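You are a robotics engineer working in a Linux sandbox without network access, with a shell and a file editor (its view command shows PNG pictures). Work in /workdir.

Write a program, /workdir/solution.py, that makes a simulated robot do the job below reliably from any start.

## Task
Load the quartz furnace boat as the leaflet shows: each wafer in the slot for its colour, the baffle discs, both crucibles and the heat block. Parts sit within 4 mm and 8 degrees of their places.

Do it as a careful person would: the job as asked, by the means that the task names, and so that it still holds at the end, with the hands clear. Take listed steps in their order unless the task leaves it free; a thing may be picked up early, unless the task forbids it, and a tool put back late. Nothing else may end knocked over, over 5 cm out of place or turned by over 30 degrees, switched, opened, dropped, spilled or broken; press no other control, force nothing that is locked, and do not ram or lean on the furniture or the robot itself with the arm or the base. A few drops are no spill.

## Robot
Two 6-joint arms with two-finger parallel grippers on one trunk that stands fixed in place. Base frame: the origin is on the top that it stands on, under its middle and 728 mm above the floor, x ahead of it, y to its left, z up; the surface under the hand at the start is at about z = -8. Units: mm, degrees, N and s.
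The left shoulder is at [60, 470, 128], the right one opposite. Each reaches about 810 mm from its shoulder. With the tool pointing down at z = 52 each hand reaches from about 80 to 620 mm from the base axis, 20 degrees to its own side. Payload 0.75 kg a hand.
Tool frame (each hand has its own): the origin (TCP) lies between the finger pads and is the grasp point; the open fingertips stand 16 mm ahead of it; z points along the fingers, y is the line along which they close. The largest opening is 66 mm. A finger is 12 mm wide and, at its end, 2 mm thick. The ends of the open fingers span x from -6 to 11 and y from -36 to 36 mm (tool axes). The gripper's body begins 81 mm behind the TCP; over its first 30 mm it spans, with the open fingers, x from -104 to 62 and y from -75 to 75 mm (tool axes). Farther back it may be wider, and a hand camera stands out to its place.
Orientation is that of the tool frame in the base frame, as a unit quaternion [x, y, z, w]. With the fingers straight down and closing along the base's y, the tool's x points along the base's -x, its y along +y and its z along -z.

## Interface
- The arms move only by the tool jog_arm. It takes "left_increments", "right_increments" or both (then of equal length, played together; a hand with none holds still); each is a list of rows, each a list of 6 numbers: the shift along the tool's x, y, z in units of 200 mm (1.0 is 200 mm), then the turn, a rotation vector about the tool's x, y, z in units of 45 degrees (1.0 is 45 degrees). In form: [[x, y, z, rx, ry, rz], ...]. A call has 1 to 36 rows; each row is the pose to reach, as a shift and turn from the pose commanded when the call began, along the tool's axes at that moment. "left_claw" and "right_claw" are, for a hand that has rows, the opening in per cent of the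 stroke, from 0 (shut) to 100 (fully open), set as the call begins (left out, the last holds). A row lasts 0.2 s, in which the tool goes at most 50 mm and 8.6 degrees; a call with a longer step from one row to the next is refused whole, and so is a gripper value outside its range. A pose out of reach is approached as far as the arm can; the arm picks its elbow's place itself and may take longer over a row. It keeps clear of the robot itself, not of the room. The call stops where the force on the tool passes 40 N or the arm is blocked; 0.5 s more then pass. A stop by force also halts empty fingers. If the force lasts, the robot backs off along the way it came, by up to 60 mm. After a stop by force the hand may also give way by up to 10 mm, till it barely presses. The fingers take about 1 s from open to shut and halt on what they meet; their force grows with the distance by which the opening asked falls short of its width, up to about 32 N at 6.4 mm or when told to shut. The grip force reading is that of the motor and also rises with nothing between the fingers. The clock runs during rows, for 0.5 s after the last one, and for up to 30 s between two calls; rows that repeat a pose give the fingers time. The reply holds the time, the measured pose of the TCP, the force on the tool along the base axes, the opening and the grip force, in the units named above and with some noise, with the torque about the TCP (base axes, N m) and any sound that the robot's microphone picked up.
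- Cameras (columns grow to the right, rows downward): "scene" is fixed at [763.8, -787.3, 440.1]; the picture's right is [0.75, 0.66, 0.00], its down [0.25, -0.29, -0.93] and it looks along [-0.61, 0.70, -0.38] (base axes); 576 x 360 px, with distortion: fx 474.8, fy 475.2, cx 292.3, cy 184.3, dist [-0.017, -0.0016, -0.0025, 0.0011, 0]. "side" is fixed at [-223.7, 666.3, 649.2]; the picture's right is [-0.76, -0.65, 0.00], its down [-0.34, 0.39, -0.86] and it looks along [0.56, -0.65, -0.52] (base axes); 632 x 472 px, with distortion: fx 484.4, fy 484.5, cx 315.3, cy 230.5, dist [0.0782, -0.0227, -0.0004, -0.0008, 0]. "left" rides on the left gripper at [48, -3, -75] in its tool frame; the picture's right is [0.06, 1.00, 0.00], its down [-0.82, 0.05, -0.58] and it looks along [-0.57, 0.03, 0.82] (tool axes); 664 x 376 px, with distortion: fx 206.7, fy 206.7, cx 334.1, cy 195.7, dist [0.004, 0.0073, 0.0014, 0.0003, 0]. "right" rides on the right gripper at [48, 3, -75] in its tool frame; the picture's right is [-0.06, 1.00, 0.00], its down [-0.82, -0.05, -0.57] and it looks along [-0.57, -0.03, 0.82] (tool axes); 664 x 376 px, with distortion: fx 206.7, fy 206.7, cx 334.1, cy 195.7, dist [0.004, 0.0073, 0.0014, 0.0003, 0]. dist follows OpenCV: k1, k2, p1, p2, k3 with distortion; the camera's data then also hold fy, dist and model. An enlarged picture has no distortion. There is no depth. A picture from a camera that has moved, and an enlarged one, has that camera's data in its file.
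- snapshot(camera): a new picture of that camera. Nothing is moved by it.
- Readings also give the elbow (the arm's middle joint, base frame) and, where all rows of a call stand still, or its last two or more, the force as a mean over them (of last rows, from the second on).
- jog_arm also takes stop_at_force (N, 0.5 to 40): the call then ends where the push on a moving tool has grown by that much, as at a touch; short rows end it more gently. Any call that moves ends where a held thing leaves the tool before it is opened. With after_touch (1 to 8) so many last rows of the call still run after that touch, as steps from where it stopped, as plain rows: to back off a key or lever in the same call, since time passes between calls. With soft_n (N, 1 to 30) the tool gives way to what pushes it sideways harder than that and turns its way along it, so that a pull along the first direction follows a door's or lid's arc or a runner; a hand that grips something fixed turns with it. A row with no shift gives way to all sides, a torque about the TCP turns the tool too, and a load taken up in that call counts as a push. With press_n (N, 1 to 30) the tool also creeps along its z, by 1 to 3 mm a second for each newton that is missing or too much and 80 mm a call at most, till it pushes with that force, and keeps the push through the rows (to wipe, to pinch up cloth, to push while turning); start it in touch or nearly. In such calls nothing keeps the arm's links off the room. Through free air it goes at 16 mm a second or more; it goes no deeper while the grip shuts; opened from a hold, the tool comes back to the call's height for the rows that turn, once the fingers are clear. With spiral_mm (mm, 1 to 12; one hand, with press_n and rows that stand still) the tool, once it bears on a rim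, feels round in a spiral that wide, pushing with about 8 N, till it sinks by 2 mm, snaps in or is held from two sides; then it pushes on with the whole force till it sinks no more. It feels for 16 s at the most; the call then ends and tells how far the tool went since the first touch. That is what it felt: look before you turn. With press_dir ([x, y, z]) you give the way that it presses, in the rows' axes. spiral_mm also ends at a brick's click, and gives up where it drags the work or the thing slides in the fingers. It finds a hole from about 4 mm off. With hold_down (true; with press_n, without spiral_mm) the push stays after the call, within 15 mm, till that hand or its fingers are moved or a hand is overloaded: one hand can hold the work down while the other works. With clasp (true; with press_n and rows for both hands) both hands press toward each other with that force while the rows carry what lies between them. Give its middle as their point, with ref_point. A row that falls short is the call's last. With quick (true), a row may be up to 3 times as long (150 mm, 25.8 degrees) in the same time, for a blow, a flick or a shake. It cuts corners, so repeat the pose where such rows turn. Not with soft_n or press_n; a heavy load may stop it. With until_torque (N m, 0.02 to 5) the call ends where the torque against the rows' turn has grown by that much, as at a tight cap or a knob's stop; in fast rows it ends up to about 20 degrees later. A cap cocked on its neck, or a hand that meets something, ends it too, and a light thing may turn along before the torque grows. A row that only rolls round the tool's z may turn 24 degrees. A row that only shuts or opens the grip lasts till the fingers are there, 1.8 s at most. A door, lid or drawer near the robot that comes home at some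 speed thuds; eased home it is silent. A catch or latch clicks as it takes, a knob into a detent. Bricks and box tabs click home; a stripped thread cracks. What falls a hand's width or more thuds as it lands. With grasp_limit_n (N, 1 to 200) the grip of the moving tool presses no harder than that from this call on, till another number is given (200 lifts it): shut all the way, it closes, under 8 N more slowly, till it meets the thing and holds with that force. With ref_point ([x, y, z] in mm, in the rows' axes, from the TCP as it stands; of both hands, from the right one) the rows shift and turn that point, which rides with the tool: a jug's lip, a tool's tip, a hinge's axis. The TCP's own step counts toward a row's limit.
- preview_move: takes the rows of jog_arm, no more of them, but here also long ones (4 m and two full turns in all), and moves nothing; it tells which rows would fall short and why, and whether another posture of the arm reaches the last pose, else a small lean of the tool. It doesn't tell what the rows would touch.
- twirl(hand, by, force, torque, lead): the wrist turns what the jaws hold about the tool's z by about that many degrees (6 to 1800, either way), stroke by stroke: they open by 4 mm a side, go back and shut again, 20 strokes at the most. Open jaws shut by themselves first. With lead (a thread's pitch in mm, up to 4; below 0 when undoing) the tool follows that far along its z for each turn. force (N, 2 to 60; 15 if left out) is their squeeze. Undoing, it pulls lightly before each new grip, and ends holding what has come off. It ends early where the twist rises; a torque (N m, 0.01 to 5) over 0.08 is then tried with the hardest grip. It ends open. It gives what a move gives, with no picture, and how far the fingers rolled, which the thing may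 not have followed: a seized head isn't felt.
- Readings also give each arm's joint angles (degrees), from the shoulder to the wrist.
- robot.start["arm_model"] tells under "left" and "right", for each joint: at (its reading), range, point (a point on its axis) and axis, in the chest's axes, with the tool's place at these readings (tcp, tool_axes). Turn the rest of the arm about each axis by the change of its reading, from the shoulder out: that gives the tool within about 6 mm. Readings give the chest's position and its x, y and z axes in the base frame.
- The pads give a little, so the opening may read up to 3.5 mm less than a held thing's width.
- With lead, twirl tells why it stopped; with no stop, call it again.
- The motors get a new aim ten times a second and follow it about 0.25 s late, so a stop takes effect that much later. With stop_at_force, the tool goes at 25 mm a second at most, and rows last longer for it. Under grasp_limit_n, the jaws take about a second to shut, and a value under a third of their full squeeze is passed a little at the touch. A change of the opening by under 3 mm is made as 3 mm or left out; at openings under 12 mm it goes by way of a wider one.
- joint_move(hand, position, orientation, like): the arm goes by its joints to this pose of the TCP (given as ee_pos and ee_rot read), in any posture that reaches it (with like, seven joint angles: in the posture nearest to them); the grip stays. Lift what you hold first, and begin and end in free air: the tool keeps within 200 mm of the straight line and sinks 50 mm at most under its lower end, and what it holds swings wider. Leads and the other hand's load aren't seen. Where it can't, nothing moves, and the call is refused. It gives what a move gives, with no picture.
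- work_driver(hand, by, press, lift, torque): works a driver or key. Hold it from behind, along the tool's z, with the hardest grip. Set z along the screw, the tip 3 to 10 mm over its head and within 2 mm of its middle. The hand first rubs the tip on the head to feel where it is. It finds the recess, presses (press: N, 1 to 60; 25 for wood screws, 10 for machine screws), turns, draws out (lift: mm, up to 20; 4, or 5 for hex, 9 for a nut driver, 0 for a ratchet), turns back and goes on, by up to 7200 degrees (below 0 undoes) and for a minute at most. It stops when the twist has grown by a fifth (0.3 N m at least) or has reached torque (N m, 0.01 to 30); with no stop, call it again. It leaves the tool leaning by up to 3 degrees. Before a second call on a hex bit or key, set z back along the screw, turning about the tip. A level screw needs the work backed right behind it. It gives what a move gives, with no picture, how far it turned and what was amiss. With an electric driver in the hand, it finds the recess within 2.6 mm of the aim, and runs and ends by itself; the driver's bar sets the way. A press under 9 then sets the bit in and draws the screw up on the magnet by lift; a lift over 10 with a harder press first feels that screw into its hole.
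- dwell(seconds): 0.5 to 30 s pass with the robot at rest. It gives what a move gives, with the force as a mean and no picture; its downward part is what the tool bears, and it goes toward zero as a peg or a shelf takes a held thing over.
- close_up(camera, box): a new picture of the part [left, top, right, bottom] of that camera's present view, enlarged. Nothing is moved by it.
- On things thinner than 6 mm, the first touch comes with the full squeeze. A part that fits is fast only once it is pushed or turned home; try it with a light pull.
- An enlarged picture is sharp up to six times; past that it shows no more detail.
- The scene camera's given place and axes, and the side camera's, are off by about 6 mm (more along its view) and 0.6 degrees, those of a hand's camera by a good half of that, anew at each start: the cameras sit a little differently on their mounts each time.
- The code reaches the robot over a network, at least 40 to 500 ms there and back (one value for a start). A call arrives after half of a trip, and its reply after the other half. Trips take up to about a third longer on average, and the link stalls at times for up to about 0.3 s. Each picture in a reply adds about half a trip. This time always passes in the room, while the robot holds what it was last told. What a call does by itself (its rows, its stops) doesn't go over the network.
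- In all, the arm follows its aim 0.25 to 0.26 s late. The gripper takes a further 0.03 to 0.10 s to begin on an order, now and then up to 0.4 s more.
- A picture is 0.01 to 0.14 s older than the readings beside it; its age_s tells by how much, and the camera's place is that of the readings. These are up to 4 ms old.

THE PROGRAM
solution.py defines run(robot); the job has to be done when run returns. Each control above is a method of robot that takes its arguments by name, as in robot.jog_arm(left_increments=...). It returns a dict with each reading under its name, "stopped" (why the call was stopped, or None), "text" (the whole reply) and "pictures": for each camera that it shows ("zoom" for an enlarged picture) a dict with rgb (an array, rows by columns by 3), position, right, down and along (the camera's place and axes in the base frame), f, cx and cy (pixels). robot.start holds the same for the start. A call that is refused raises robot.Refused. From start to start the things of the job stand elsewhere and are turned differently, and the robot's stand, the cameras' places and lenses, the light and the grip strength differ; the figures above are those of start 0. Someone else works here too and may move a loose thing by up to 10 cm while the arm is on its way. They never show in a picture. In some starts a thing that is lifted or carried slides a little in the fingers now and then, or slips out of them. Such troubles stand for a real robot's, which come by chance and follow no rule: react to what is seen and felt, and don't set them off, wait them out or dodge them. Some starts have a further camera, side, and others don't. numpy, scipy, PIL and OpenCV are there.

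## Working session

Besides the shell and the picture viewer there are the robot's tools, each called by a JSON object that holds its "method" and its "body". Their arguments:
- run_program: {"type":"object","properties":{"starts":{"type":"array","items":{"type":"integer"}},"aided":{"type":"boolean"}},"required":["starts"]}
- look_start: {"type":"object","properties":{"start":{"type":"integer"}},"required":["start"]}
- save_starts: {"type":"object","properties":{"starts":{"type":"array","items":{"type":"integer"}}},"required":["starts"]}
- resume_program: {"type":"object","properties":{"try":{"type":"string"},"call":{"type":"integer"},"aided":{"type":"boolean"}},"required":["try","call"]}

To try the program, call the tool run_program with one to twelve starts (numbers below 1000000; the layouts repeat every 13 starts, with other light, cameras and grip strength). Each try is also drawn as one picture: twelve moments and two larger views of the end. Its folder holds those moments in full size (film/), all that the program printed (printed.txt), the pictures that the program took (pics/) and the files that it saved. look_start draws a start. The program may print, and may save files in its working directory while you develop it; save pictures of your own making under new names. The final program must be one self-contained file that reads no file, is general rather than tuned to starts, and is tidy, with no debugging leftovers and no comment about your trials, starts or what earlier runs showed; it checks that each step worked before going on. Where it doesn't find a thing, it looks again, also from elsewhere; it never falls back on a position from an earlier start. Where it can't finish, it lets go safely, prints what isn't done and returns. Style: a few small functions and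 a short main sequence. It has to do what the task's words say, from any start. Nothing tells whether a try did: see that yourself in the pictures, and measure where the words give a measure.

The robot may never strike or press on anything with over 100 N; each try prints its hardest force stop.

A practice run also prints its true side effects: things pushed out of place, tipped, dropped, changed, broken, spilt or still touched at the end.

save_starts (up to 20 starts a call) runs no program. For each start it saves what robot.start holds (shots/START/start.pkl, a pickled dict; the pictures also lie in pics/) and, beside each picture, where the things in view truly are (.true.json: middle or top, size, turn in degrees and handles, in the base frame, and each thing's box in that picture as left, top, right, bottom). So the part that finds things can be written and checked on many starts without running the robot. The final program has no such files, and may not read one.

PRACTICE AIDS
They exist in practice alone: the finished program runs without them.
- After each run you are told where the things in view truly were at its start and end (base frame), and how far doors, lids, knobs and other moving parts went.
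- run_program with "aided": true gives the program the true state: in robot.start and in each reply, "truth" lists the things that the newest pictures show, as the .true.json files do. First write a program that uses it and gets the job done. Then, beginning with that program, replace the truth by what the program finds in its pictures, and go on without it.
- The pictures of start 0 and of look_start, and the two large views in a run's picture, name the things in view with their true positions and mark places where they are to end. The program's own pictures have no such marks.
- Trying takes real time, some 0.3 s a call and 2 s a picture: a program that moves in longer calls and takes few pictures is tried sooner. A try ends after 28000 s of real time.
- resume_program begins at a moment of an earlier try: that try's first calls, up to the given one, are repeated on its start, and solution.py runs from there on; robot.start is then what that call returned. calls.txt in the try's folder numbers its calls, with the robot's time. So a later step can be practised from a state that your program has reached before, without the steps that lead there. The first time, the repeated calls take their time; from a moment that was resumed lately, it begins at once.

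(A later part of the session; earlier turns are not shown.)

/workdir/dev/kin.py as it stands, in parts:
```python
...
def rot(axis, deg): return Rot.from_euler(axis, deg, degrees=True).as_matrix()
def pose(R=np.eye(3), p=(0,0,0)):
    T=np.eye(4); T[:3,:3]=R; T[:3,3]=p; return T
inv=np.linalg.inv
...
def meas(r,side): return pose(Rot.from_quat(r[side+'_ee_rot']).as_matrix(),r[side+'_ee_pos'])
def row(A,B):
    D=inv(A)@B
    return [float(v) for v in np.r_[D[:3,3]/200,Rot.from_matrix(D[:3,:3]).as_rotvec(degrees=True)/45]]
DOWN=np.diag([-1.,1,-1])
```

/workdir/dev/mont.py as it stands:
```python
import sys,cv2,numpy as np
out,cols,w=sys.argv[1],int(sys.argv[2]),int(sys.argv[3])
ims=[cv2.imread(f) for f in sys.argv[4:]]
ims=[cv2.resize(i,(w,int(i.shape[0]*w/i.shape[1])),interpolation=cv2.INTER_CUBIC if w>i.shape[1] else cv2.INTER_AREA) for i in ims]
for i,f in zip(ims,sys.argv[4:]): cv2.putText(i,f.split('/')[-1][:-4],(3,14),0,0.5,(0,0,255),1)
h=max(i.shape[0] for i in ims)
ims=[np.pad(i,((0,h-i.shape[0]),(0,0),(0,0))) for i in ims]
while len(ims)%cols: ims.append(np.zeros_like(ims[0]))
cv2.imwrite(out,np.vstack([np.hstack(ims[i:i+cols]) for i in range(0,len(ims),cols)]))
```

```bash
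cd /workdir; cat $(ls -d runs/* | tail -1)/printed.txt
```

```text
[ -5.24 -16.3  100.08   0.07  96.69  -5.23] [-5.2, -16.1, 0.0, 99.9, 0.1, 96.8, -5.3] [ 0.17 -3.84 88.17  0.   96.36  0.28] [-0.1, -3.8, 0.0, 88.1, 0.0, 96.4, -0.3]
{'stopped': None, 'text': 'every row is in reach', 'every row is in reach': '', 'truth': [{'name': 'coated wafer', 'centre': [220.0, 155.0, 27.0], 'size': [1.0, 51.0, 51.0], 'yaw': 2.0, 'tilt': 0, 'foot_top_z': [2.0, 53.0]}, {'name': 'dummy wafer', 'centre': [250.0, 156.0, 27.0], 'size': [1.0, 51.0, 51.0], 'yaw': 2.0, 'tilt': 0, 'foot_top_z': [2.0, 53.0]}, {'name': 'baffle disc', 'centre': [280.0, 158.0, 27.0], 'size': [3.0, 51.0, 51.0], 'yaw': 2.0, 'tilt': 0, 'foot_top_z': [2.0, 53.0]}, {'name': 'coated wafer', 'centre': [310.0, 159.0, 27.0], 'size': [1.0, 51.0, 51.0], 'yaw': 2.0, 'tilt': 0, 'foot_top_z': [2.0, 53.0]}, {'name': 'coated wafer', 'centre': [340.0, 160.0, 27.0], 'size': [1.0, 51.0, 51.0], 'yaw': 2.0, 'tilt': 0, 'foot_top_z': [2.0, 53.0]}, {'name': 'coated wafer', 'centre': [245.0, -454.0, 27.0], 'size': [1.0, 51.0, 51.0], 'yaw': 2.0, 'tilt': 0, 'foot_top_z': [2.0, 53.0]}, {'name': 'coated wafer', 'centre': [274.0, -453.0, 27.0], 'size': [1.0, 51.0, 51.0], 'yaw': 2.0, 'tilt': 0, 'foot_top_z': [2.0, 53.0]}, {'name': 'baffle disc', 'centre': [304.0, -452.0, 27.0], 'size': [3.0, 51.0, 51.0], 'yaw': 2.0, 'tilt': 0, 'foot_top_z': [2.0, 53.0]}, {'name': 'coated wafer', 'centre': [334.0, -451.0, 27.0], 'size': [1.0, 51.0, 51.0], 'yaw': 2.0, 'tilt': 0, 'foot_top_z': [2.0, 53.0]}, {'name': 'dummy wafer', 'centre': [364.0, -450.0, 27.0], 'size': [1.0, 51.0, 51.0], 'yaw': 2.0, 'tilt': 0, 'foot_top_z': [2.0, 53.0]}, {'name': 'sulfur crucible', 'centre': [426.0, -138.0, 3.0], 'size': [44.0, 26.0, 22.0], 'yaw': 95.0, 'tilt': 0, 'foot_top_z': [-8.0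, 14.0]}, {'name': 'oxide crucible', 'centre': [85.0, 117.0, 3.0], 'size': [44.0, 26.0, 22.0], 'yaw': -79.0, 'tilt': 0, 'foot_top_z': [-8.0, 14.0]}, {'name': 'heat block', 'centre': [214.0, -302.0, 15.0], 'size': [30.0, 47.0, 47.0], 'yaw': 83.0, 'tilt': 0, 'foot_top_z': [-8.0, 39.0]}, {'name': 'gun chimney', 'centre': [249.0, 567.0, 87.0], 'size': [56.0, 56.0, 34.0], 'yaw': -88.0, 'tilt': 0, 'foot_top_z': [70.0, 104.0]}, {'name': 'ground shield', 'centre': [249.0, 567.0, 47.0], 'size': [59.0, 59.0, 58.0], 'yaw': -88.0, 'tilt': 0, 'foot_top_z': [18.0, 77.0]}, {'name': 'eroded target', 'centre': [246.0, 396.0, 20.0], 'size': [38.0, 38.0, 8.0], 'yaw': -88.0, 'tilt': 0, 'foot_top_z': [16.0, 24.0]}], 'pictures': {}}
{'stopped': None, 'text': 'right hand would fall short: row 1 (row 1: joint 5 at its end (1 is at the shoulder); short by 151.0 mm and 0.0 degrees; no clear posture reaches the last pose from here)', 'right hand would fall short': 'row 1 (row 1: joint 5 at its end (1 is at the shoulder); short by 151.0 mm and 0.0 degrees; no clear posture reaches the last pose from here)', 'truth': [{'name': 'coated wafer', 'centre': [220.0, 155.0, 27.0], 'size': [1.0, 51.0, 51.0], 'yaw': 2.0, 'tilt': 0, 'foot_top_z': [2.0, 53.0]}, {'name': 'dummy wafer', 'centre': [250.0, 156.0, 27.0], 'size': [1.0, 51.0, 51.0], 'yaw': 2.0, 'tilt': 0, 'foot_top_z': [2.0, 53.0]}, {'name': 'baffle disc', 'centre': [280.0, 158.0, 27.0], 'size': [3.0, 51.0, 51.0], 'yaw': 2.0, 'tilt': 0, 'foot_top_z': [2.0, 53.0]}, {'name': 'coated wafer', 'centre': [310.0, 159.0, 27.0], 'size': [1.0, 51.0, 51.0], 'yaw': 2.0, 'tilt': 0, 'foot_top_z': [2.0, 53.0]}, {'name': 'coated wafer', 'centre': [340.0, 160.0, 27.0], 'size': [1.0, 51.0, 51.0], 'yaw': 2.0, 'tilt': 0, 'foot_top_z': [2.0, 53.0]}, {'name': 'coated wafer',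 'centre': [245.0, -454.0, 27.0], 'size': [1.0, 51.0, 51.0], 'yaw': 2.0, 'tilt': 0, 'foot_top_z': [2.0, 53.0]}, {'name': 'coated wafer', 'centre': [274.0, -453.0, 27.0], 'size': [1.0, 51.0, 51.0], 'yaw': 2.0, 'tilt': 0, 'foot_top_z': [2.0, 53.0]}, {'name': 'baffle disc', 'centre': [304.0, -452.0, 27.0], 'size': [3.0, 51.0, 51.0], 'yaw': 2.0, 'tilt': 0, 'foot_top_z': [2.0, 53.0]}, {'name': 'coated wafer', 'centre': [334.0, -451.0, 27.0], 'size': [1.0, 51.0, 51.0], 'yaw': 2.0, 'tilt': 0, 'foot_top_z': [2.0, 53.0]}, {'name': 'dummy wafer', 'centre': [364.0, -450.0, 27.0], 'size': [1.0, 51.0, 51.0], 'yaw': 2.0, 'tilt': 0, 'foot_top_z': [2.0, 53.0]}, {'name': 'sulfur crucible', 'centre': [426.0, -138.0, 3.0], 'size': [44.0, 26.0, 22.0], 'yaw': 95.0, 'tilt': 0, 'foot_top_z': [-8.0, 14.0]}, {'name': 'oxide crucible', 'centre': [85.0, 117.0, 3.0], 'size': [44.0, 26.0, 22.0], 'yaw': -79.0, 'tilt': 0, 'foot_top_z': [-8.0, 14.0]}, {'name': 'heat block', 'centre': [214.0, -302.0, 15.0], 'size': [30.0, 47.0, 47.0], 'yaw': 83.0, 'tilt': 0, 'foot_top_z': [-8.0, 39.0]}, {'name': 'gun chimney', 'centre': [249.0, 567.0, 87.0], 'size': [56.0, 56.0, 34.0], 'yaw': -88.0, 'tilt': 0, 'foot_top_z': [70.0, 104.0]}, {'name': 'ground shield', 'centre': [249.0, 567.0, 47.0], 'size': [59.0, 59.0, 58.0], 'yaw': -88.0, 'tilt': 0, 'foot_top_z': [18.0, 77.0]}, {'name': 'eroded target', 'centre': [246.0, 396.0, 20.0], 'size': [38.0, 38.0, 8.0], 'yaw': -88.0, 'tilt': 0, 'foot_top_z': [16.0, 24.0]}], 'pictures': {}}
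1.9 0.55 cmd [-56.14 -30.38   3.73   0.07  27.11 -56.14] err [0. 0. 0. 0. 0. 0.] dp [-0.  0. -0.] [-0.4, 0.5, -1.6] None
4.8 1.51 cmd [0. 0. 0. 0. 0. 0.] err [-0.34 -0.24  0.86 -0.34  0.3   0.01] dp [-0.8 -6.5 -2.5] [-6.0, -6.5, -1.0] None
6.9 0.91 cmd [0. 0. 0. 0. 0. 0.] err [-0.28 -0.13  0.86 -0.33  0.19  0.07] dp [-0.9 -6.  -3.3] [-5.2, -7.5, -0.6] None
8.2 0.77 cmd [ 0.2 -0.2 -0.2  0.2  0.2  0.2] err [-0.11  0.13  0.43 -0.58  0.09  0.25] dp [ 0.44 -3.77 -3.02] [-3.8, -6.6, -1.5] None
9.3 0.53 cmd [ 0.4 -0.4 -0.4  0.4  0.4  0.4] err [-0.01  0.4   0.43 -0.68  0.1   0.43] dp [ 0.1  -3.63 -4.95] [-4.5, -6.6, -2.1] None
10.7 0.56 cmd [ 0.6 -0.6 -0.6  0.6  0.6  0.6] err [-0.16  0.62  0.41 -0.62  0.14  0.3 ] dp [ 0.68 -4.27 -6.49] [-0.4, -1.3, -1.4] None
11.8 0.51 cmd [ 1. -1. -1.  1.  1.  1.] err [-0.08  0.96  0.6  -0.84 -0.    0.21] dp [ 0.5  -4.8  -9.88] [-2.6, -3.6, -2.9] None
12.9 0.50 cmd [ 1.5 -1.5 -1.5  1.5  1.5  1.5] err [ 0.02  1.48  0.47 -0.92 -0.04  0.29] dp [  0.62  -3.94 -13.13] [-1.8, -3.1, -4.6] None
14.1 0.72 cmd [ 2. -2. -2.  2.  2.  2.] err [-0.06  1.89  0.78 -0.65 -0.27 -0.04] dp [ -0.05  -4.27 -17.61] [-0.2, -1.0, -6.0] None
15.3 0.50 cmd [ 3. -3. -3.  3.  3.  3.] err [-0.1   1.79  0.86 -0.63 -0.41  0.22] dp [  0.65  -3.91 -17.47] [-0.2, 0.2, -4.8] None
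16.5 0.54 cmd [ 4. -4. -4.  4.  4.  4.] err [-0.03  1.9   0.84 -0.69 -0.29  0.21] dp [  0.59  -3.57 -18.36] [0.6, 0.2, -5.1] None
17.6 0.50 cmd [ 4. -4. -4.  4.  4.  4.] err [-0.05  1.88  0.8  -0.52 -0.26  0.15] dp [  0.29  -3.27 -17.96] [0.0, -0.7, -5.4] None
18.8 0.60 cmd [ 3.8 -3.8 -3.8  3.8  3.8  3.8] err [ 0.15  1.68  0.6  -0.32 -0.06  0.35] dp [ -1.39  -1.93 -15.44] [0.5, 0.8, -4.4] None
19.9 0.77 cmd [ 3.6 -3.6 -3.6  3.6  3.6  3.6] err [ 0.35  1.54  0.28 -0.62  0.29  0.57] dp [ -1.66  -1.48 -12.81] [1.1, 1.9, -1.7] None
21.1 0.55 cmd [ 3.4 -3.4 -3.4  3.4  3.4  3.4] err [ 0.4   1.24  0.23 -0.4   0.03  0.72] dp [ -1.9   -0.01 -10.3 ] [3.1, 5.2, 0.7] None
22.3 0.53 cmd [ 3. -3. -3.  3.  3.  3.] err [ 0.27  0.88  0.01 -0.27  0.05  0.53] dp [-0.95  0.49 -6.47] [3.3, 5.4, 1.4] None
23.4 0.53 cmd [ 2.5 -2.5 -2.5  2.5  2.5  2.5] err [ 0.2   0.43 -0.3  -0.34  0.34  0.16] dp [-0.1   0.4  -1.62] [0.9, 3.1, 3.9] None
24.6 0.52 cmd [ 2. -2. -2.  2.  2.  2.] err [ 0.18 -0.09 -0.07 -0.25  0.12  0.23] dp [-0.45  0.23  0.99] [0.9, 2.3, 3.7] None
25.7 0.68 cmd [ 1. -1. -1.  1.  1.  1.] err [ 0.24  0.05 -0.32 -0.36  0.29  0.49] dp [-0.1   0.8   1.22] [-1.3, -1.1, 1.4] None
26.9 0.55 cmd [0. 0. 0. 0. 0. 0.] err [ 0.32 -0.13 -0.19 -0.38  0.04  0.45] dp [-0.2  1.4  1.9] [0.3, 1.0, 3.7] None
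28.2 0.56 cmd [0. 0. 0. 0. 0. 0.] err [ 0.34  0.   -0.18 -0.46 -0.01  0.5 ] dp [-0.1  1.4  0.9] [-1.0, 0.7, 2.3] None
29.4 0.54 cmd [ 0.2 -0.2 -0.2  0.2  0.2  0.2] err [ 0.13  0.23 -0.05 -0.64 -0.02  0.39] dp [ 1.04 -0.57 -1.42] [-1.3, -4.0, 1.1] None
30.6 0.52 cmd [ 0.4 -0.4 -0.4  0.4  0.4  0.4] err [ 0.06  0.4   0.17 -0.8   0.11  0.42] dp [ 0.8  -2.53 -3.75] [-0.4, -1.3, 1.2] None
Traceback (most recent call last):
  File "solution.py", line 47, in run
    goq(qb+k*np.array([1,-1,-1,1,1,1]))
    ~~~^^^^^^^^^^^^^^^^^^^^^^^^^^^^^^^^
  File "solution.py", line 40, in goq
    r=robot.jog_arm(right_increments=[row(cmd,T) for T in Ts]); cmd=Ts[-1]
Refused: row 1 steps farther than a row can; nothing moved
```

```bash
cd /workdir; python3 - <<'E'
import pickle,numpy as np
for s in (0,1,4):
  m=pickle.load(open(f'shots/{s}/start.pkl','rb'))['arm_model']
  for side in m:
    P=np.array(m[side]['point']); at=m[side]['at']
    e=P[3]-P[1]
    print(np.linalg.norm(e).round(2),np.linalg.norm(P[5]-P[3]).round(2),np.linalg.norm(m[side]['tcp']-P[5]).round(2),(np.degrees(np.arccos(e[2]/np.linalg.norm(e)))).round(2),at[1])
E
cat > dev/exp.py <<'E'
import pickle,time,cv2
np.set_printoptions(precision=2,suppress=True,linewidth=200)
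LOG=[]
class Arm:
    def __init__(s,robot,side):
        s.robot,s.side=robot,side; s.r=robot.start; s.cmd=meas(s.r,side)
    @property
    def at(s): return meas(s.r,s.side)
    def play(s,Ts,claw=None,**kw):
        kw[s.side+'_increments']=[row(s.cmd,T) for T in Ts]
        if claw is not None: kw[s.side+'_claw']=claw/66*100
        s.r=s.robot.jog_arm(**kw); s.cmd=Ts[-1]
        if s.r['stopped']: print('STOP',s.r['stopped'])
    def line(s,T,claw=None,hold=0,step=40,**kw):
        D=inv(s.cmd)@T; rv=Rot.from_matrix(D[:3,:3]).as_rotvec()
        n=int(max(np.linalg.norm(D[:3,3])/step,np.degrees(np.linalg.norm(rv))/8))+1
        s.play([s.cmd@pose(Rot.from_rotvec(rv*(i+1)/n).as_matrix(),D[:3,3]*(i+1)/n) for i in range(n)]+[T]*hold,claw,**kw)
    def look(s,box=None,tag='',cam=None):
        cam=cam or s.side
        p=s.robot.close_up(camera=cam,box=box)['pictures']['zoom'] if box else s.robot.snapshot(camera=cam)['pictures'][cam]
        LOG.append(dict(p,tag=tag,tool=s.at,side=s.side,cam=cam,opening=s.r[s.side+'_opening'],box=box))
        return p
def save(): pickle.dump(LOG,open('log.pkl','wb'))
E
cat dev/kin.py dev/exp.py > solution.py; cat >> solution.py <<'E'
def run(robot):
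    a=Arm(robot,'right')
    S=pose(rot('z',2.25),[307,-147,-8])
    def P(x,y,z,yaw=0,tilt=0): return S@pose(rot('z',yaw)@rot('y',tilt)@DOWN,[x,y,z])
    a.line(P(0,-40,200)); a.look(); a.look([0,0,664,376]); a.look([166,0,498,188])
    a.line(P(0,-40,110),hold=2); a.look([166,0,498,188])
    a.line(P(0,-40,110),claw=0,hold=3); a.look([166,0,498,188]); a.look()
    a.line(P(0,-40,80),claw=12,hold=3); a.look([166,0,498,188])
    a.line(P(0,130,80),claw=66,hold=3); a.look([166,0,498,188])
    a.line(P(0,-170,80),hold=3); a.look([166,0,498,188])
    a.line(P(0,-170,130,90),hold=3); a.look([166,0,498,188])
    a.line(P(-15,-305,100,90),hold=3); a.look([166,0,498,188]); a.look()
    a.look([100,150,350,340],cam='scene'); a.look([380,110,500,230],cam='side')
    a.line(P(-15,-305,100,41),claw=0,hold=3); a.look([100,150,350,340],cam='scene')
    a.line(P(-15,-305,100,-59),claw=0,hold=3); a.look([100,150,350,340],cam='scene')
    save()
E
```

```text
305.9 299.97 199.71 7.48 -3.75
305.92 300.01 199.81 4.91 -16.14
305.87 300.0 199.72 58.92 47.71
305.84 300.01 199.81 7.09 -18.32
305.89 300.03 199.81 49.78 38.55
305.92 299.94 199.72 11.94 0.71
```

{"method": "run_program", "body": {"starts": [0], "aided": true}}

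```text
start 0: the program ran to its end; ended at 39 s after 26 calls; force stops 0; side effects: none; picture: runs/007_start0/film.png
truly, at the start (base frame, mm): coated wafer middle [220.0, 155.0, 27.0], turned 2.0 degrees; dummy wafer middle [250.0, 156.0, 27.0], turned 2.0 degrees; baffle disc middle [280.0, 158.0, 27.0], turned 2.0 degrees; coated wafer middle [310.0, 159.0, 27.0], turned 2.0 degrees; coated wafer middle [340.0, 160.0, 27.0], turned 2.0 degrees; coated wafer middle [245.0, -454.0, 27.0], turned 2.0 degrees; coated wafer middle [274.0, -453.0, 27.0], turned 2.0 degrees; baffle disc middle [304.0, -452.0, 27.0], turned 2.0 degrees; coated wafer middle [334.0, -451.0, 27.0], turned 2.0 degrees; dummy wafer middle [364.0, -450.0, 27.0], turned 2.0 degrees; sulfur crucible middle [426.0, -138.0, 3.0], turned 95.0 degrees; oxide crucible middle [85.0, 117.0, 3.0], turned -79.0 degrees; heat block middle [214.0, -302.0, 15.0], turned 83.0 degrees; gun chimney middle [249.0, 567.0, 87.0], turned -88.0 degrees; ground shield middle [249.0, 567.0, 47.0], turned -88.0 degrees; eroded target middle [246.0, 396.0, 20.0], turned -88.0 degrees
truly, at the end (base frame, mm): coated wafer middle [220.0, 155.0, 27.0], turned 2.0 degrees; dummy wafer middle [250.0, 156.0, 27.0], turned 2.0 degrees; baffle disc middle [280.0, 158.0, 27.0], turned 2.0 degrees; coated wafer middle [310.0, 159.0, 27.0], turned 2.0 degrees; coated wafer middle [340.0, 160.0, 27.0], turned 2.0 degrees; coated wafer middle [245.0, -454.0, 27.0], turned 2.0 degrees; coated wafer middle [274.0, -453.0, 27.0], turned 2.0 degrees; baffle disc middle [304.0, -452.0, 27.0], turned 2.0 degrees; coated wafer middle [334.0, -451.0, 27.0], turned 2.0 degrees; dummy wafer middle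 [364.0, -450.0, 27.0], turned 2.0 degrees; sulfur crucible middle [426.0, -138.0, 3.0], turned 95.0 degrees; oxide crucible middle [85.0, 117.0, 3.0], turned -79.0 degrees; heat block middle [214.0, -302.0, 15.0], turned 83.0 degrees; gun chimney middle [249.0, 567.0, 87.0], turned -88.0 degrees; ground shield middle [249.0, 567.0, 47.0], turned -88.0 degrees; quartz boat middle [307.0, -147.0, 15.0], turned -88.0 degrees
```

```bash
cd /workdir; R=$(ls -d runs/* | tail -1); ls $R; python3 dev/mont.py dev/a.png 3 664 $(ls $R/pics/*.png | grep -v 000_ | head -12);python3 dev/mont.py dev/b.png 2 700 $(ls $R/pics/*.png | tail -4)
```

```text
calls.txt
film
film.png
log.pkl
pics
printed.txt
solution.py
```

View /workdir/dev/a.png

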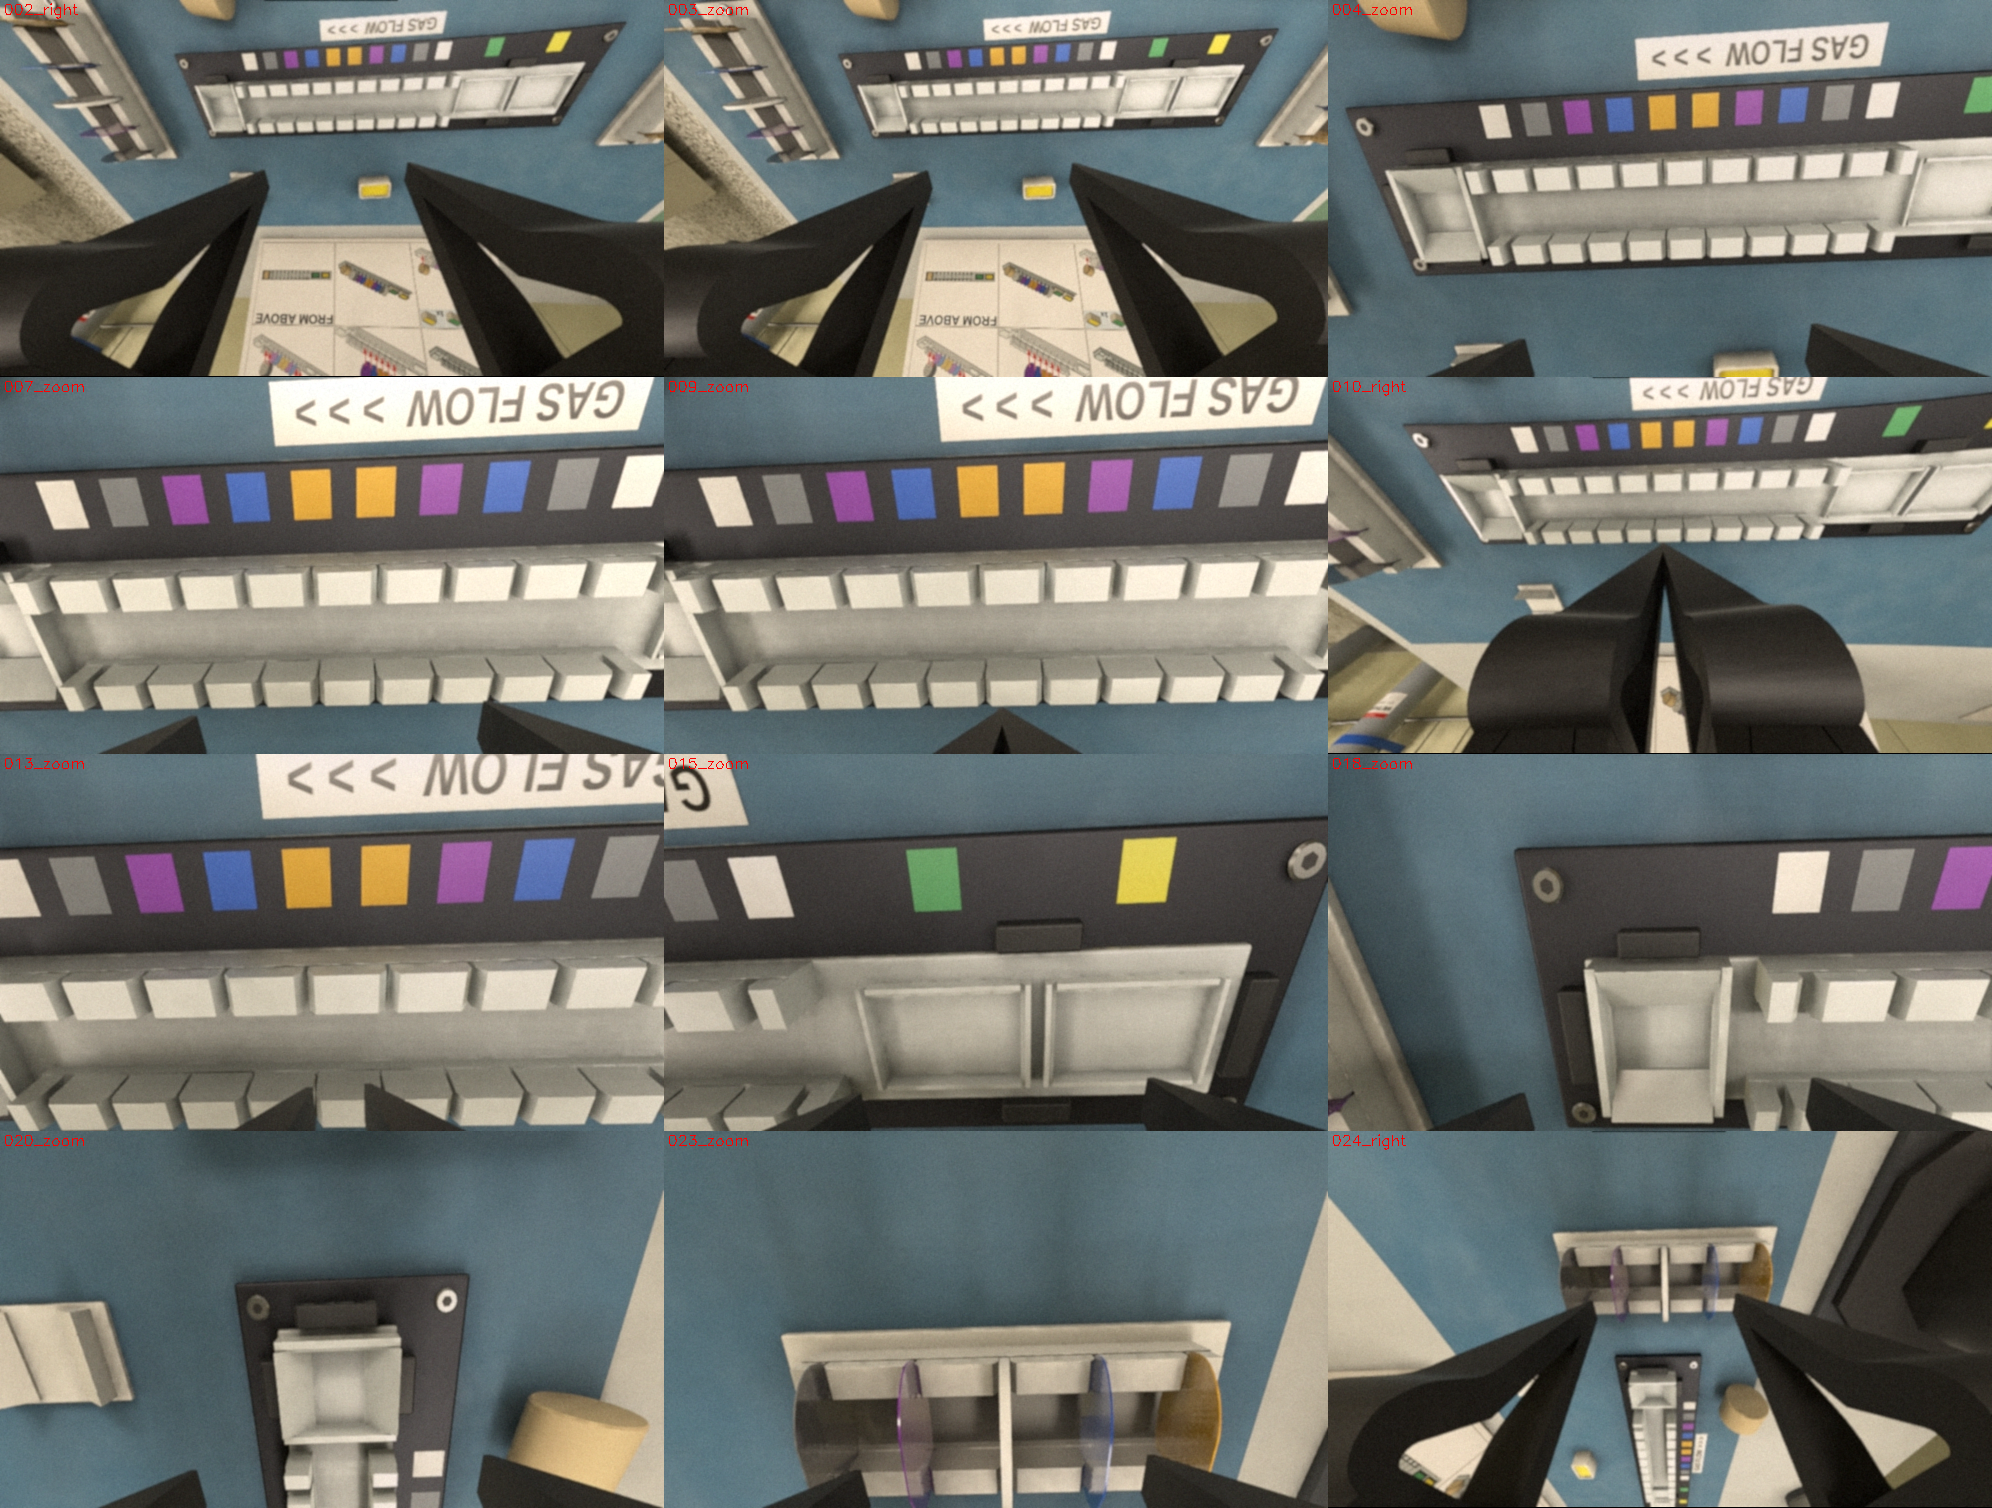

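View /workdir/dev/b.png

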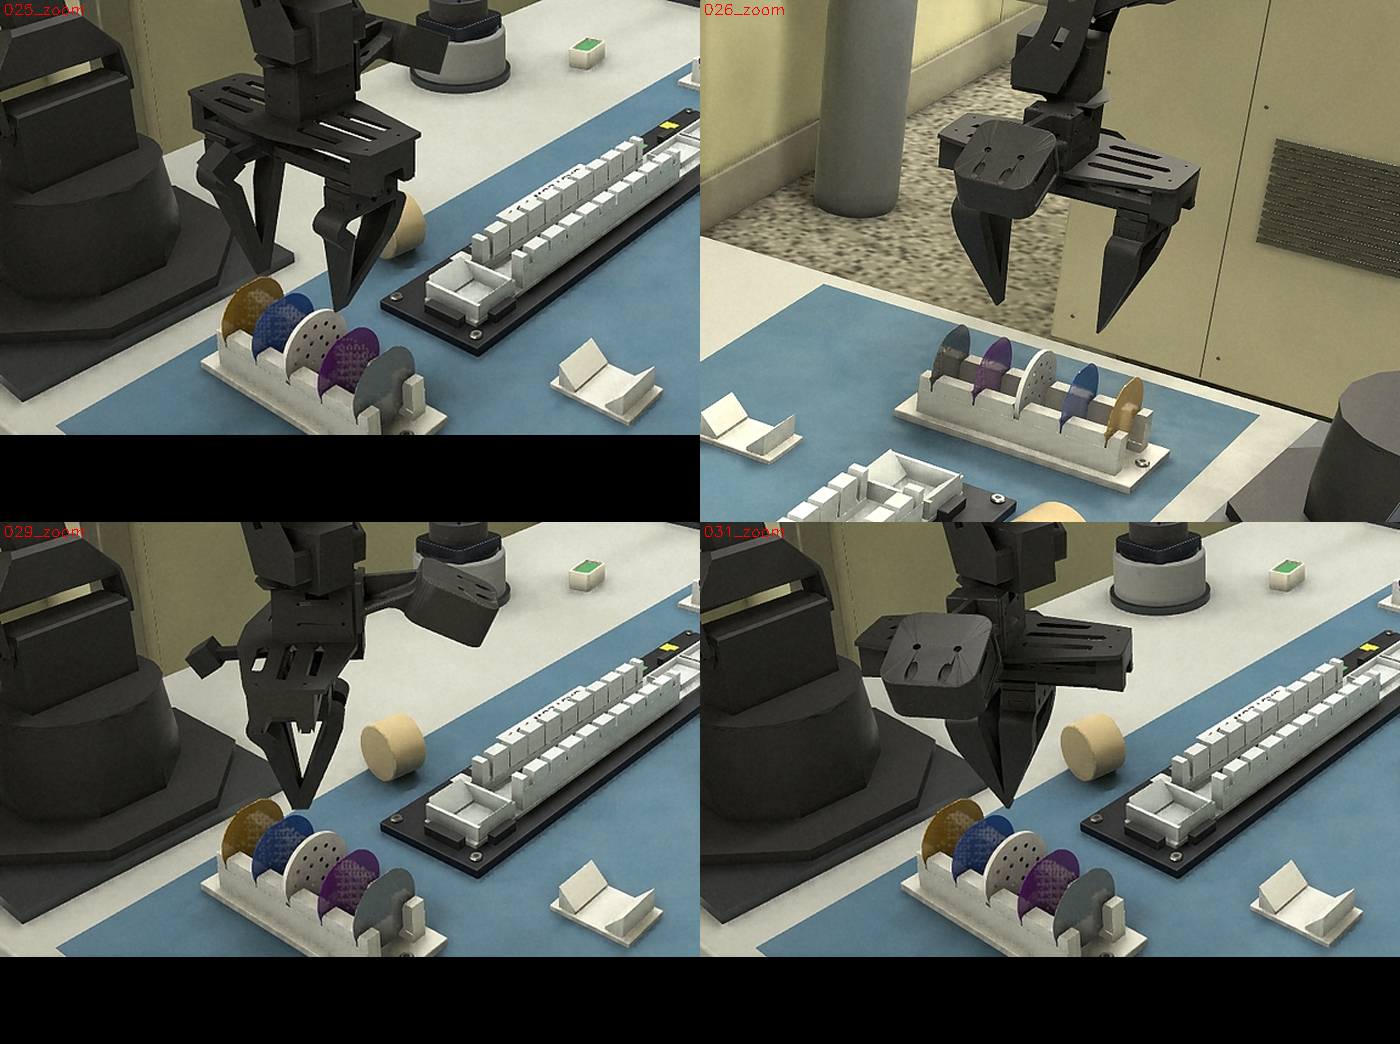

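```bash
cd /workdir; cat > dev/m1.py <<'E'
import sys; sys.path.insert(0,'dev')
from kin import *
import pickle,cv2
from scipy.optimize import least_squares
np.set_printoptions(precision=2,suppress=True,linewidth=200)
L=pickle.load(open('runs/007_start0/log.pkl','rb'))
S=pose(rot('z',2.25),[307,-147,-8])
def camT(p): return pose(Rot.from_matrix(np.c_[p['right'],p['down'],p['along']]).as_matrix(),p['position'])
def proj(p,C,X):
    Y=(np.asarray(X,float)-C[:3,3])@C[:3,:3]; return Y[...,:2]/Y[...,2:]*p['f']+[p['cx'],p['cy']]
def back(p,C,uv,z):
    uv=np.asarray(uv,float); d=np.c_[(uv-[p['cx'],p['cy']])/p['f'],np.ones(len(uv))]@C[:3,:3].T
    return C[:3,3]+d*((z-C[2,3])/d[:,2])[:,None]
if __name__=='__main__':
  for i,p in enumerate(L): print(i,p['f'],p['cx'],p['cy'],p['rgb'].shape,p['box'],(inv(p['tool'])@camT(p))[:3,3],p['opening'])
  for i in (1,2,3,6,7,8):
    p=L[i]; C=inv(S)@camT(p)
    v=p['rgb'].max(2); m=(cv2.GaussianBlur(v,(0,0),.7)>100).astype(np.uint8)
    n,lab,st,ce=cv2.connectedComponentsWithStats(m)
    out=[]
    for k in range(1,n):
        yy,xx=np.nonzero(lab==k)
        if len(xx)<50: continue
        P=back(p,C,np.c_[xx,yy],8)[:,:2].astype(np.float32)
        c,s,a=cv2.minAreaRect(P)
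        if 9<min(s) and max(s)<20: out.append([c[1],c[0],min(s),max(s)])
    print(i);print(np.array(sorted(out)).T.round(1))
E
python3 dev/m1.py
```

```text
0 206.7 334.1 195.7 (376, 664, 3) None [ 46.53   3.92 -75.07] 66.0
1 208.9 334.0 196.3 (377, 664, 3) [0, 0, 664, 376] [ 46.53   3.92 -75.07] 66.0
2 415.6 336.2 390.7 (377, 664, 3) [166, 0, 498, 188] [ 46.53   3.92 -75.07] 66.0
3 415.6 336.2 390.7 (377, 664, 3) [166, 0, 498, 188] [ 46.44   2.16 -75.29] 66.0
4 415.6 336.2 390.7 (377, 664, 3) [166, 0, 498, 188] [ 46.19   2.21 -75.39] 0.0
5 206.7 334.1 195.7 (376, 664, 3) None [ 46.19   2.21 -75.39] 0.0
6 415.6 336.2 390.7 (377, 664, 3) [166, 0, 498, 188] [ 46.34   2.21 -75.68] 12.1
7 415.6 336.2 390.7 (377, 664, 3) [166, 0, 498, 188] [ 46.32   2.4  -75.51] 66.0
8 415.6 336.2 390.7 (377, 664, 3) [166, 0, 498, 188] [ 46.41   2.5  -75.31] 66.0
9 415.6 336.2 390.7 (377, 664, 3) [166, 0, 498, 188] [ 46.16   2.26 -75.25] 66.0
10 415.6 336.2 390.7 (377, 664, 3) [166, 0, 498, 188] [ 46.39   2.42 -75.63] 66.0
11 206.7 334.1 195.7 (376, 664, 3) None [ 46.39   2.42 -75.63] 66.0
12 889.3 415.3 64.1 (358, 576, 3) [100, 150, 350, 340] [ 354.56 -440.13 -352.74] 66.0
13 1919.3 -173.9 474.2 (472, 632, 3) [380, 110, 500, 230] [-1138.49   487.21  -559.34] 66.0
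14 889.3 415.3 64.1 (358, 576, 3) [100, 150, 350, 340] [ -99.   -556.22 -354.26] 0.0
15 889.3 415.3 64.1 (358, 576, 3) [100, 150, 350, 340] [-533.39  194.18 -351.01] 0.0
1
[[-135.5 -113.2  -90.8  -68.1  -45.2  -22.9    0.4   22.9   45.8   68.9  119.6  179.2]
 [ -46.5  -46.4  -45.6  -45.5  -44.9  -44.4  -44.3  -44.   -43.1  -42.9  -42.2  -41.3]
 [  16.4   14.2   14.9   15.9   17.1   17.1   16.4   17.2   16.2   16.9   16.4   17.2]
 [  17.    14.4   15.1   15.9   17.5   17.7   16.8   17.2   16.7   18.2   16.7   17.7]]
2
[[-135.4 -113.   -90.5  -68.   -45.2  -22.3    0.3   23.2   46.2   46.8   69.3  119.8]
 [ -46.3  -46.   -45.6  -45.3  -44.9  -44.5  -44.1  -43.7  -43.3  120.2  -43.   -42.1]
 [  14.8   13.5   14.1   14.7   15.3   15.1   14.8   15.2   14.8   12.2   15.7   14.6]
 [  15.6   14.5   14.9   15.1   16.    16.    15.7   15.7   15.5   14.2   16.4   15.6]]
3
[[-138.1 -115.5  -92.7  -69.8  -46.9  -23.6   -0.6   22.8   46.3   69.9]
 [ -43.6  -43.   -42.5  -41.9  -41.3  -40.6  -40.1  -39.4  -38.8  -38.2]
 [  14.9   13.9   14.3   14.6   15.2   14.9   15.2   15.2   14.9   15.8]
 [  15.6   14.8   15.2   15.3   15.7   16.    15.8   15.9   15.6   16.1]]
6
[[-138.7 -116.5  -93.6  -70.6  -47.4  -23.9   -0.6   23.    46.7]
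 [ -42.3  -41.8  -41.1  -40.4  -39.7  -39.   -38.3  -37.6  -36.9]
 [  13.7   13.7   14.    14.4   14.8   14.9   14.7   14.9   14.6]
 [  15.4   14.8   15.    15.2   15.6   15.8   15.5   15.6   15.3]]
7
[[ 33.3  56.6 107.8 168.2]
 [-41.1 -40.5 -39.4 -38.1]
 [ 13.8  14.8  14.5  15.2]
 [ 14.9  15.7  15.4  16. ]]
8
[[-306.4 -130.4 -106.8  -83.1]
 [  35.7  -37.5  -36.7  -36. ]
 [   9.6   15.1   14.7   15. ]
 [  17.4   15.8   15.4   15.6]]
```

```bash
cd /workdir; cat > dev/m2.py <<'E'
from m1 import *
import pickle
for s in (0,1,2,3,4,13,17):
    d=pickle.load(open(f'shots/{s}/start.pkl','rb'))
    print(s,*[np.r_[(M:=inv(meas(d,k))@camT(d['pictures'][k]))[:3,3],M[:3,2]*100] for k in('left','right')],d['pictures']['left']['dist'],d['pictures']['left']['cx'])
def samples(p,C,segs,rng,step=3):
    """segs: list of (A,B,pol) ; pol +1: left of A->B (seen from above) brighter"""
    im=cv2.GaussianBlur(p['rgb'].astype(np.float32),(0,0),.6); out=[]
    for k,(A,B,pol) in enumerate(segs):
        A,B=np.array(A,float),np.array(B,float); n=max(2,int(np.linalg.norm(B-A)/step))
        t=(np.arange(n)+.5)/n*.8+.1; X=A+t[:,None]*(B-A)
        if (((X-C[:3,3])@C[:3,2])<20).any(): continue
        u=proj(p,C,X); d=proj(p,C,X+(B-A)*1e-3)-u; d/=np.linalg.norm(d,axis=1)[:,None]; nn=np.c_[d[:,1],-d[:,0]]
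        s=np.arange(-rng-1,rng+1.01,.5); G=(u[:,None]+nn[:,None]*s[None,:,None]).astype(np.float32)
        ok=((G>2)&(G<np.array(im.shape[1::-1])-3)).all((1,2))
        V=cv2.remap(im,G[...,0],G[...,1],cv2.INTER_CUBIC)
        g=V[:,2:]-V[:,:-2]; m=np.linalg.norm(g,axis=2)*(np.sign(g.sum(2))*pol if pol else 1)
        j=m[:,1:-1].argmax(1)+1; I=np.arange(n); a,b,c=m[I,j-1],m[I,j],m[I,j+1]
        ok&=(b>5)&(b>=a)&(b>=c); off=s[j+1]+.5*.5*(a-c)/(a-2*b+c-1e-9)
        for i in np.nonzero(ok)[0]: out.append([k,t[i],*(u[i]+nn[i]*off[i]),*nn[i]])
    return np.array(out).reshape(-1,6)
def rect(x0,x1,y0,y1,z,pol): 
    P=[(x0,y0,z),(x1,y0,z),(x1,y1,z),(x0,y1,z)]; return [(P[i],P[(i+1)%4],pol) for i in range(4)]
def twist(v): return pose(Rot.from_rotvec(v[3:],degrees=True).as_matrix(),v[:3])
def ba(ps,Cs,model,par,free,ranges):
    for rng in ranges:
        obs=[samples(p,C,model(par,i),rng) for i,(p,C) in enumerate(zip(ps,Cs))]
        def res(v):
            q=dict(par,**dict(zip(free,v))); out=[]
            for i,(p,C,o) in enumerate(zip(ps,Cs,obs)):
                sg=np.array([s[:2] for s in model(q,i)],float)[o[:,0].astype(int)]
                w=v[len(free)+6*i:][:6]
                out.append(((proj(p,C@twist(w),sg[:,0]+o[:,1:2]*(sg[:,1]-sg[:,0]))-o[:,2:4])*o[:,4:]).sum(1)); out.append(w*.02)
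            out.append((v[:len(free)]-[par[k] for k in free])*.05)
            return np.concatenate(out)
        r=least_squares(res,np.r_[[par[k] for k in free],np.zeros(6*len(ps))],loss='cauchy',f_scale=max(.5,rng/6),max_nfev=15)
        par.update(zip(free,r.x)); Cs=[C@twist(r.x[len(free)+6*i:][:6]) for i,C in enumerate(Cs)]
    print('med',np.median(abs(r.fun)).round(3),{k:round(float(par[k]),2) for k in free})
    return Cs
def draw(p,C,segs,k=2):
    im=cv2.resize(p['rgb'][:,:,::-1],None,fx=k,fy=k,interpolation=cv2.INTER_CUBIC)
    for A,B,_ in segs:
        if (((np.array([A,B])-C[:3,3])@C[:3,2])<10).any(): continue
        u=((proj(p,C,[A,B])+.5)*k-.5)*16
        cv2.line(im,tuple(map(int,u[0])),tuple(map(int,u[1])),(0,0,255),1,cv2.LINE_AA,4)
    return im
def pnp(p,X,uv):
    K=np.array([[p['f'],0,p['cx']],[0,p['f'],p['cy']],[0,0,1]])
    ok,r,t=cv2.solvePnP(np.array(X,float),np.array(uv,float),K,None,flags=cv2.SOLVEPNP_SQPNP)
    return inv(pose(cv2.Rodrigues(r)[0],t.ravel()))
def ortho(p,C,x0,x1,y0,y1,z,k=4):
    xs,ys=np.arange(x0,x1,1/k),np.arange(y0,y1,1/k)
    G=np.stack(np.meshgrid(xs,ys,[z],indexing='ij'),-1)[:,:,0]
    u=proj(p,C,G).astype(np.float32); im=cv2.remap(p['rgb'][:,:,::-1],u[...,0],u[...,1],cv2.INTER_CUBIC)
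    for x in range(int(np.ceil(x0/10))*10,int(x1),10):
        for y in range(int(np.ceil(y0/10))*10,int(y1),10): cv2.circle(im,(int((y-y0)*k),int((x-x0)*k)),1,(0,0,255),-1)
        cv2.putText(im,str(x),(0,int((x-x0)*k)+4),0,.4,(0,255,255))
    for y in range(int(np.ceil(y0/10))*10,int(y1),10):cv2.putText(im,str(y),(int((y-y0)*k)-10,10),0,.35,(0,255,255))
    return im
if __name__=='__main__':
  def model(q,i):
    s=[]
    for y in [q['y0']+22*j for j in range(10)]+[q['yg'],q['yy']]: s+=rect(q['mx']-q['hx'],q['mx']+q['hx'],y-q['hy'],y+q['hy'],8.2,1)
    s+=rect(q['px0'],q['px1'],q['py0'],q['py1'],8,-1)
    return s
  par=dict(y0=-131,yg=116,yy=174,mx=-42,hx=7,hy=7,px0=-52,px1=36,py0=-200,py1=225)
  p=L[1]; C=inv(S)@camT(p); print(back(p,C,[(176,54),(615,24),(561,126),(211,138)],8))
  print(back(p,C,[(195,86),(574,63),(552,114),(218,137)],12))
E
cd /workdir; PYTHONPATH=dev python3 dev/m2.py
```

```text
Traceback (most recent call last):
  File "/workdir/dev/m2.py", line 1, in <module>
    from m1 import *
  File "/workdir/dev/m1.py", line 3, in <module>
    import pickle,cv2
ModuleNotFoundError: No module named 'cv2'
```

```bash
cd /workdir; echo $PYTHONPATH; python3 dev/m2.py
```

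```text
0 [ 48.89  -2.3  -74.62 -57.32   3.28  81.88] [ 46.2    2.45 -75.43 -57.14  -3.53  81.99] [0.   0.01 0.   0.   0.  ] 334.1
1 [ 48.9   -2.1  -74.84 -57.41   3.41  81.81] [ 46.3    2.3  -75.44 -57.28  -3.37  81.9 ] [0.   0.01 0.   0.   0.  ] 334.1
2 [ 48.84  -2.15 -74.65 -57.56   3.37  81.7 ] [ 46.2    2.44 -75.54 -57.31  -3.52  81.87] [0.   0.01 0.   0.   0.  ] 334.1
3 [ 48.74  -2.1  -75.1  -57.3    3.52  81.88] [ 46.21   2.4  -75.65 -57.26  -3.41  81.91] [0.   0.01 0.   0.   0.  ] 334.1
4 [ 48.64  -2.4  -74.53 -57.48   3.63  81.75] [ 46.31   2.09 -75.75 -57.31  -3.29  81.88] [0.   0.01 0.   0.   0.  ] 334.1
13 [ 48.54  -2.09 -74.72 -57.36   3.45  81.84] [ 46.45   2.25 -75.14 -57.37  -3.54  81.83] [0.   0.01 0.   0.   0.  ] 334.1
17 [ 48.6   -2.04 -75.05 -57.43   3.53  81.79] [ 46.26   2.59 -75.56 -57.51  -3.38  81.74] [0.   0.01 0.   0.   0.  ] 334.1
[[ -57.29 -211.18    8.  ]
 [ -53.67  228.88    8.  ]
 [  43.92  230.53    8.  ]
 [  33.69 -210.12    8.  ]]
[[ -26.93 -201.82   12.  ]
 [ -23.44  204.59   12.  ]
 [  27.52  208.49   12.  ]
 [  31.69 -197.97   12.  ]]
```

```bash
cd /workdir; cat > dev/m3.py <<'E'
from m2 import *
def model(q,i):
    s=[]
    for y in [q['y0']+22*j for j in range(10)]+[q['yg'],q['yy']]: s+=rect(q['mx']-q['hx'],q['mx']+q['hx'],y-q['hy'],y+q['hy'],8.2,1)
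    s+=rect(q['px0'],q['px1'],q['py0'],q['py1'],8,-1)
    return s
par=dict(y0=-131,yg=116,yy=174,mx=-42,hx=7,hy=7,px0=-53,px1=37,py0=-206,py1=220)
def marks_pose(p):
    C=inv(S)@camT(p)
    v=p['rgb'].max(2); m=(cv2.GaussianBlur(v,(0,0),.7)>100).astype(np.uint8)
    n,lab,st,ce=cv2.connectedComponentsWithStats(m); X=[];U=[]
    ys=np.array([-131+22*j for j in range(10)]+[116,174])
    for k in range(1,n):
        yy,xx=np.nonzero(lab==k)
        if len(xx)<50: continue
        c,s,a=cv2.minAreaRect(back(p,C,np.c_[xx,yy],8)[:,:2].astype(np.float32))
        if 12<min(s) and max(s)<20 and c[0]<-30: X.append([-42,ys[abs(ys-c[1]*.97).argmin()],8]);U.append(ce[k])
    r=least_squares(lambda w:np.r_[(proj(p,C@twist(w),X)-U).ravel(),w*[.1,.1,.1,1,1,1]],np.zeros(6))
    return C@twist(r.x)
idx=[1,2,3,6,7,8]
ps=[L[i] for i in idx]; Cs=[marks_pose(p) for p in ps]
Cs=ba(ps,Cs,model,par,['yg','yy','hx','hy','px0','px1','py0','py1'],[5,4,3,2,2])
for p,C in zip(ps,Cs):
    D=S@C@inv(camT(p)); print((S@C)[:3,3]-p['position'],Rot.from_matrix(D[:3,:3]).as_rotvec(degrees=True))
pickle.dump((idx,Cs),open('dev/cs.pkl','wb'))
cv2.imwrite('dev/a.png',np.vstack([ortho(ps[3],Cs[3],-35,35,-120,40,38,6),ortho(ps[4],Cs[4],-40,40,60,220,18,6),ortho(ps[5],Cs[5],-40,40,-230,-70,30,6)]))
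E
python3 dev/m3.py | tail -7
```

```text
med 0.147 {'yg': 115.03, 'yy': 171.26, 'hx': 7.15, 'hy': 6.67, 'px0': -51.88, 'px1': 39.39, 'py0': -209.02, 'py1': 219.05}
[-7.44  7.2  -8.89] [-1.1  -2.35  0.93]
[-7.52  6.68 -8.83] [-1.04 -2.3   0.95]
[-7.57  6.01 -8.68] [-0.98 -2.22  1.49]
[-7.43  5.86 -8.53] [-0.99 -2.03  1.67]
[-11.9   29.04   2.95] [-10.25  -3.67   1.13]
[-8.88  3.31 -8.57] [-0.86 -2.42  1.78]
```

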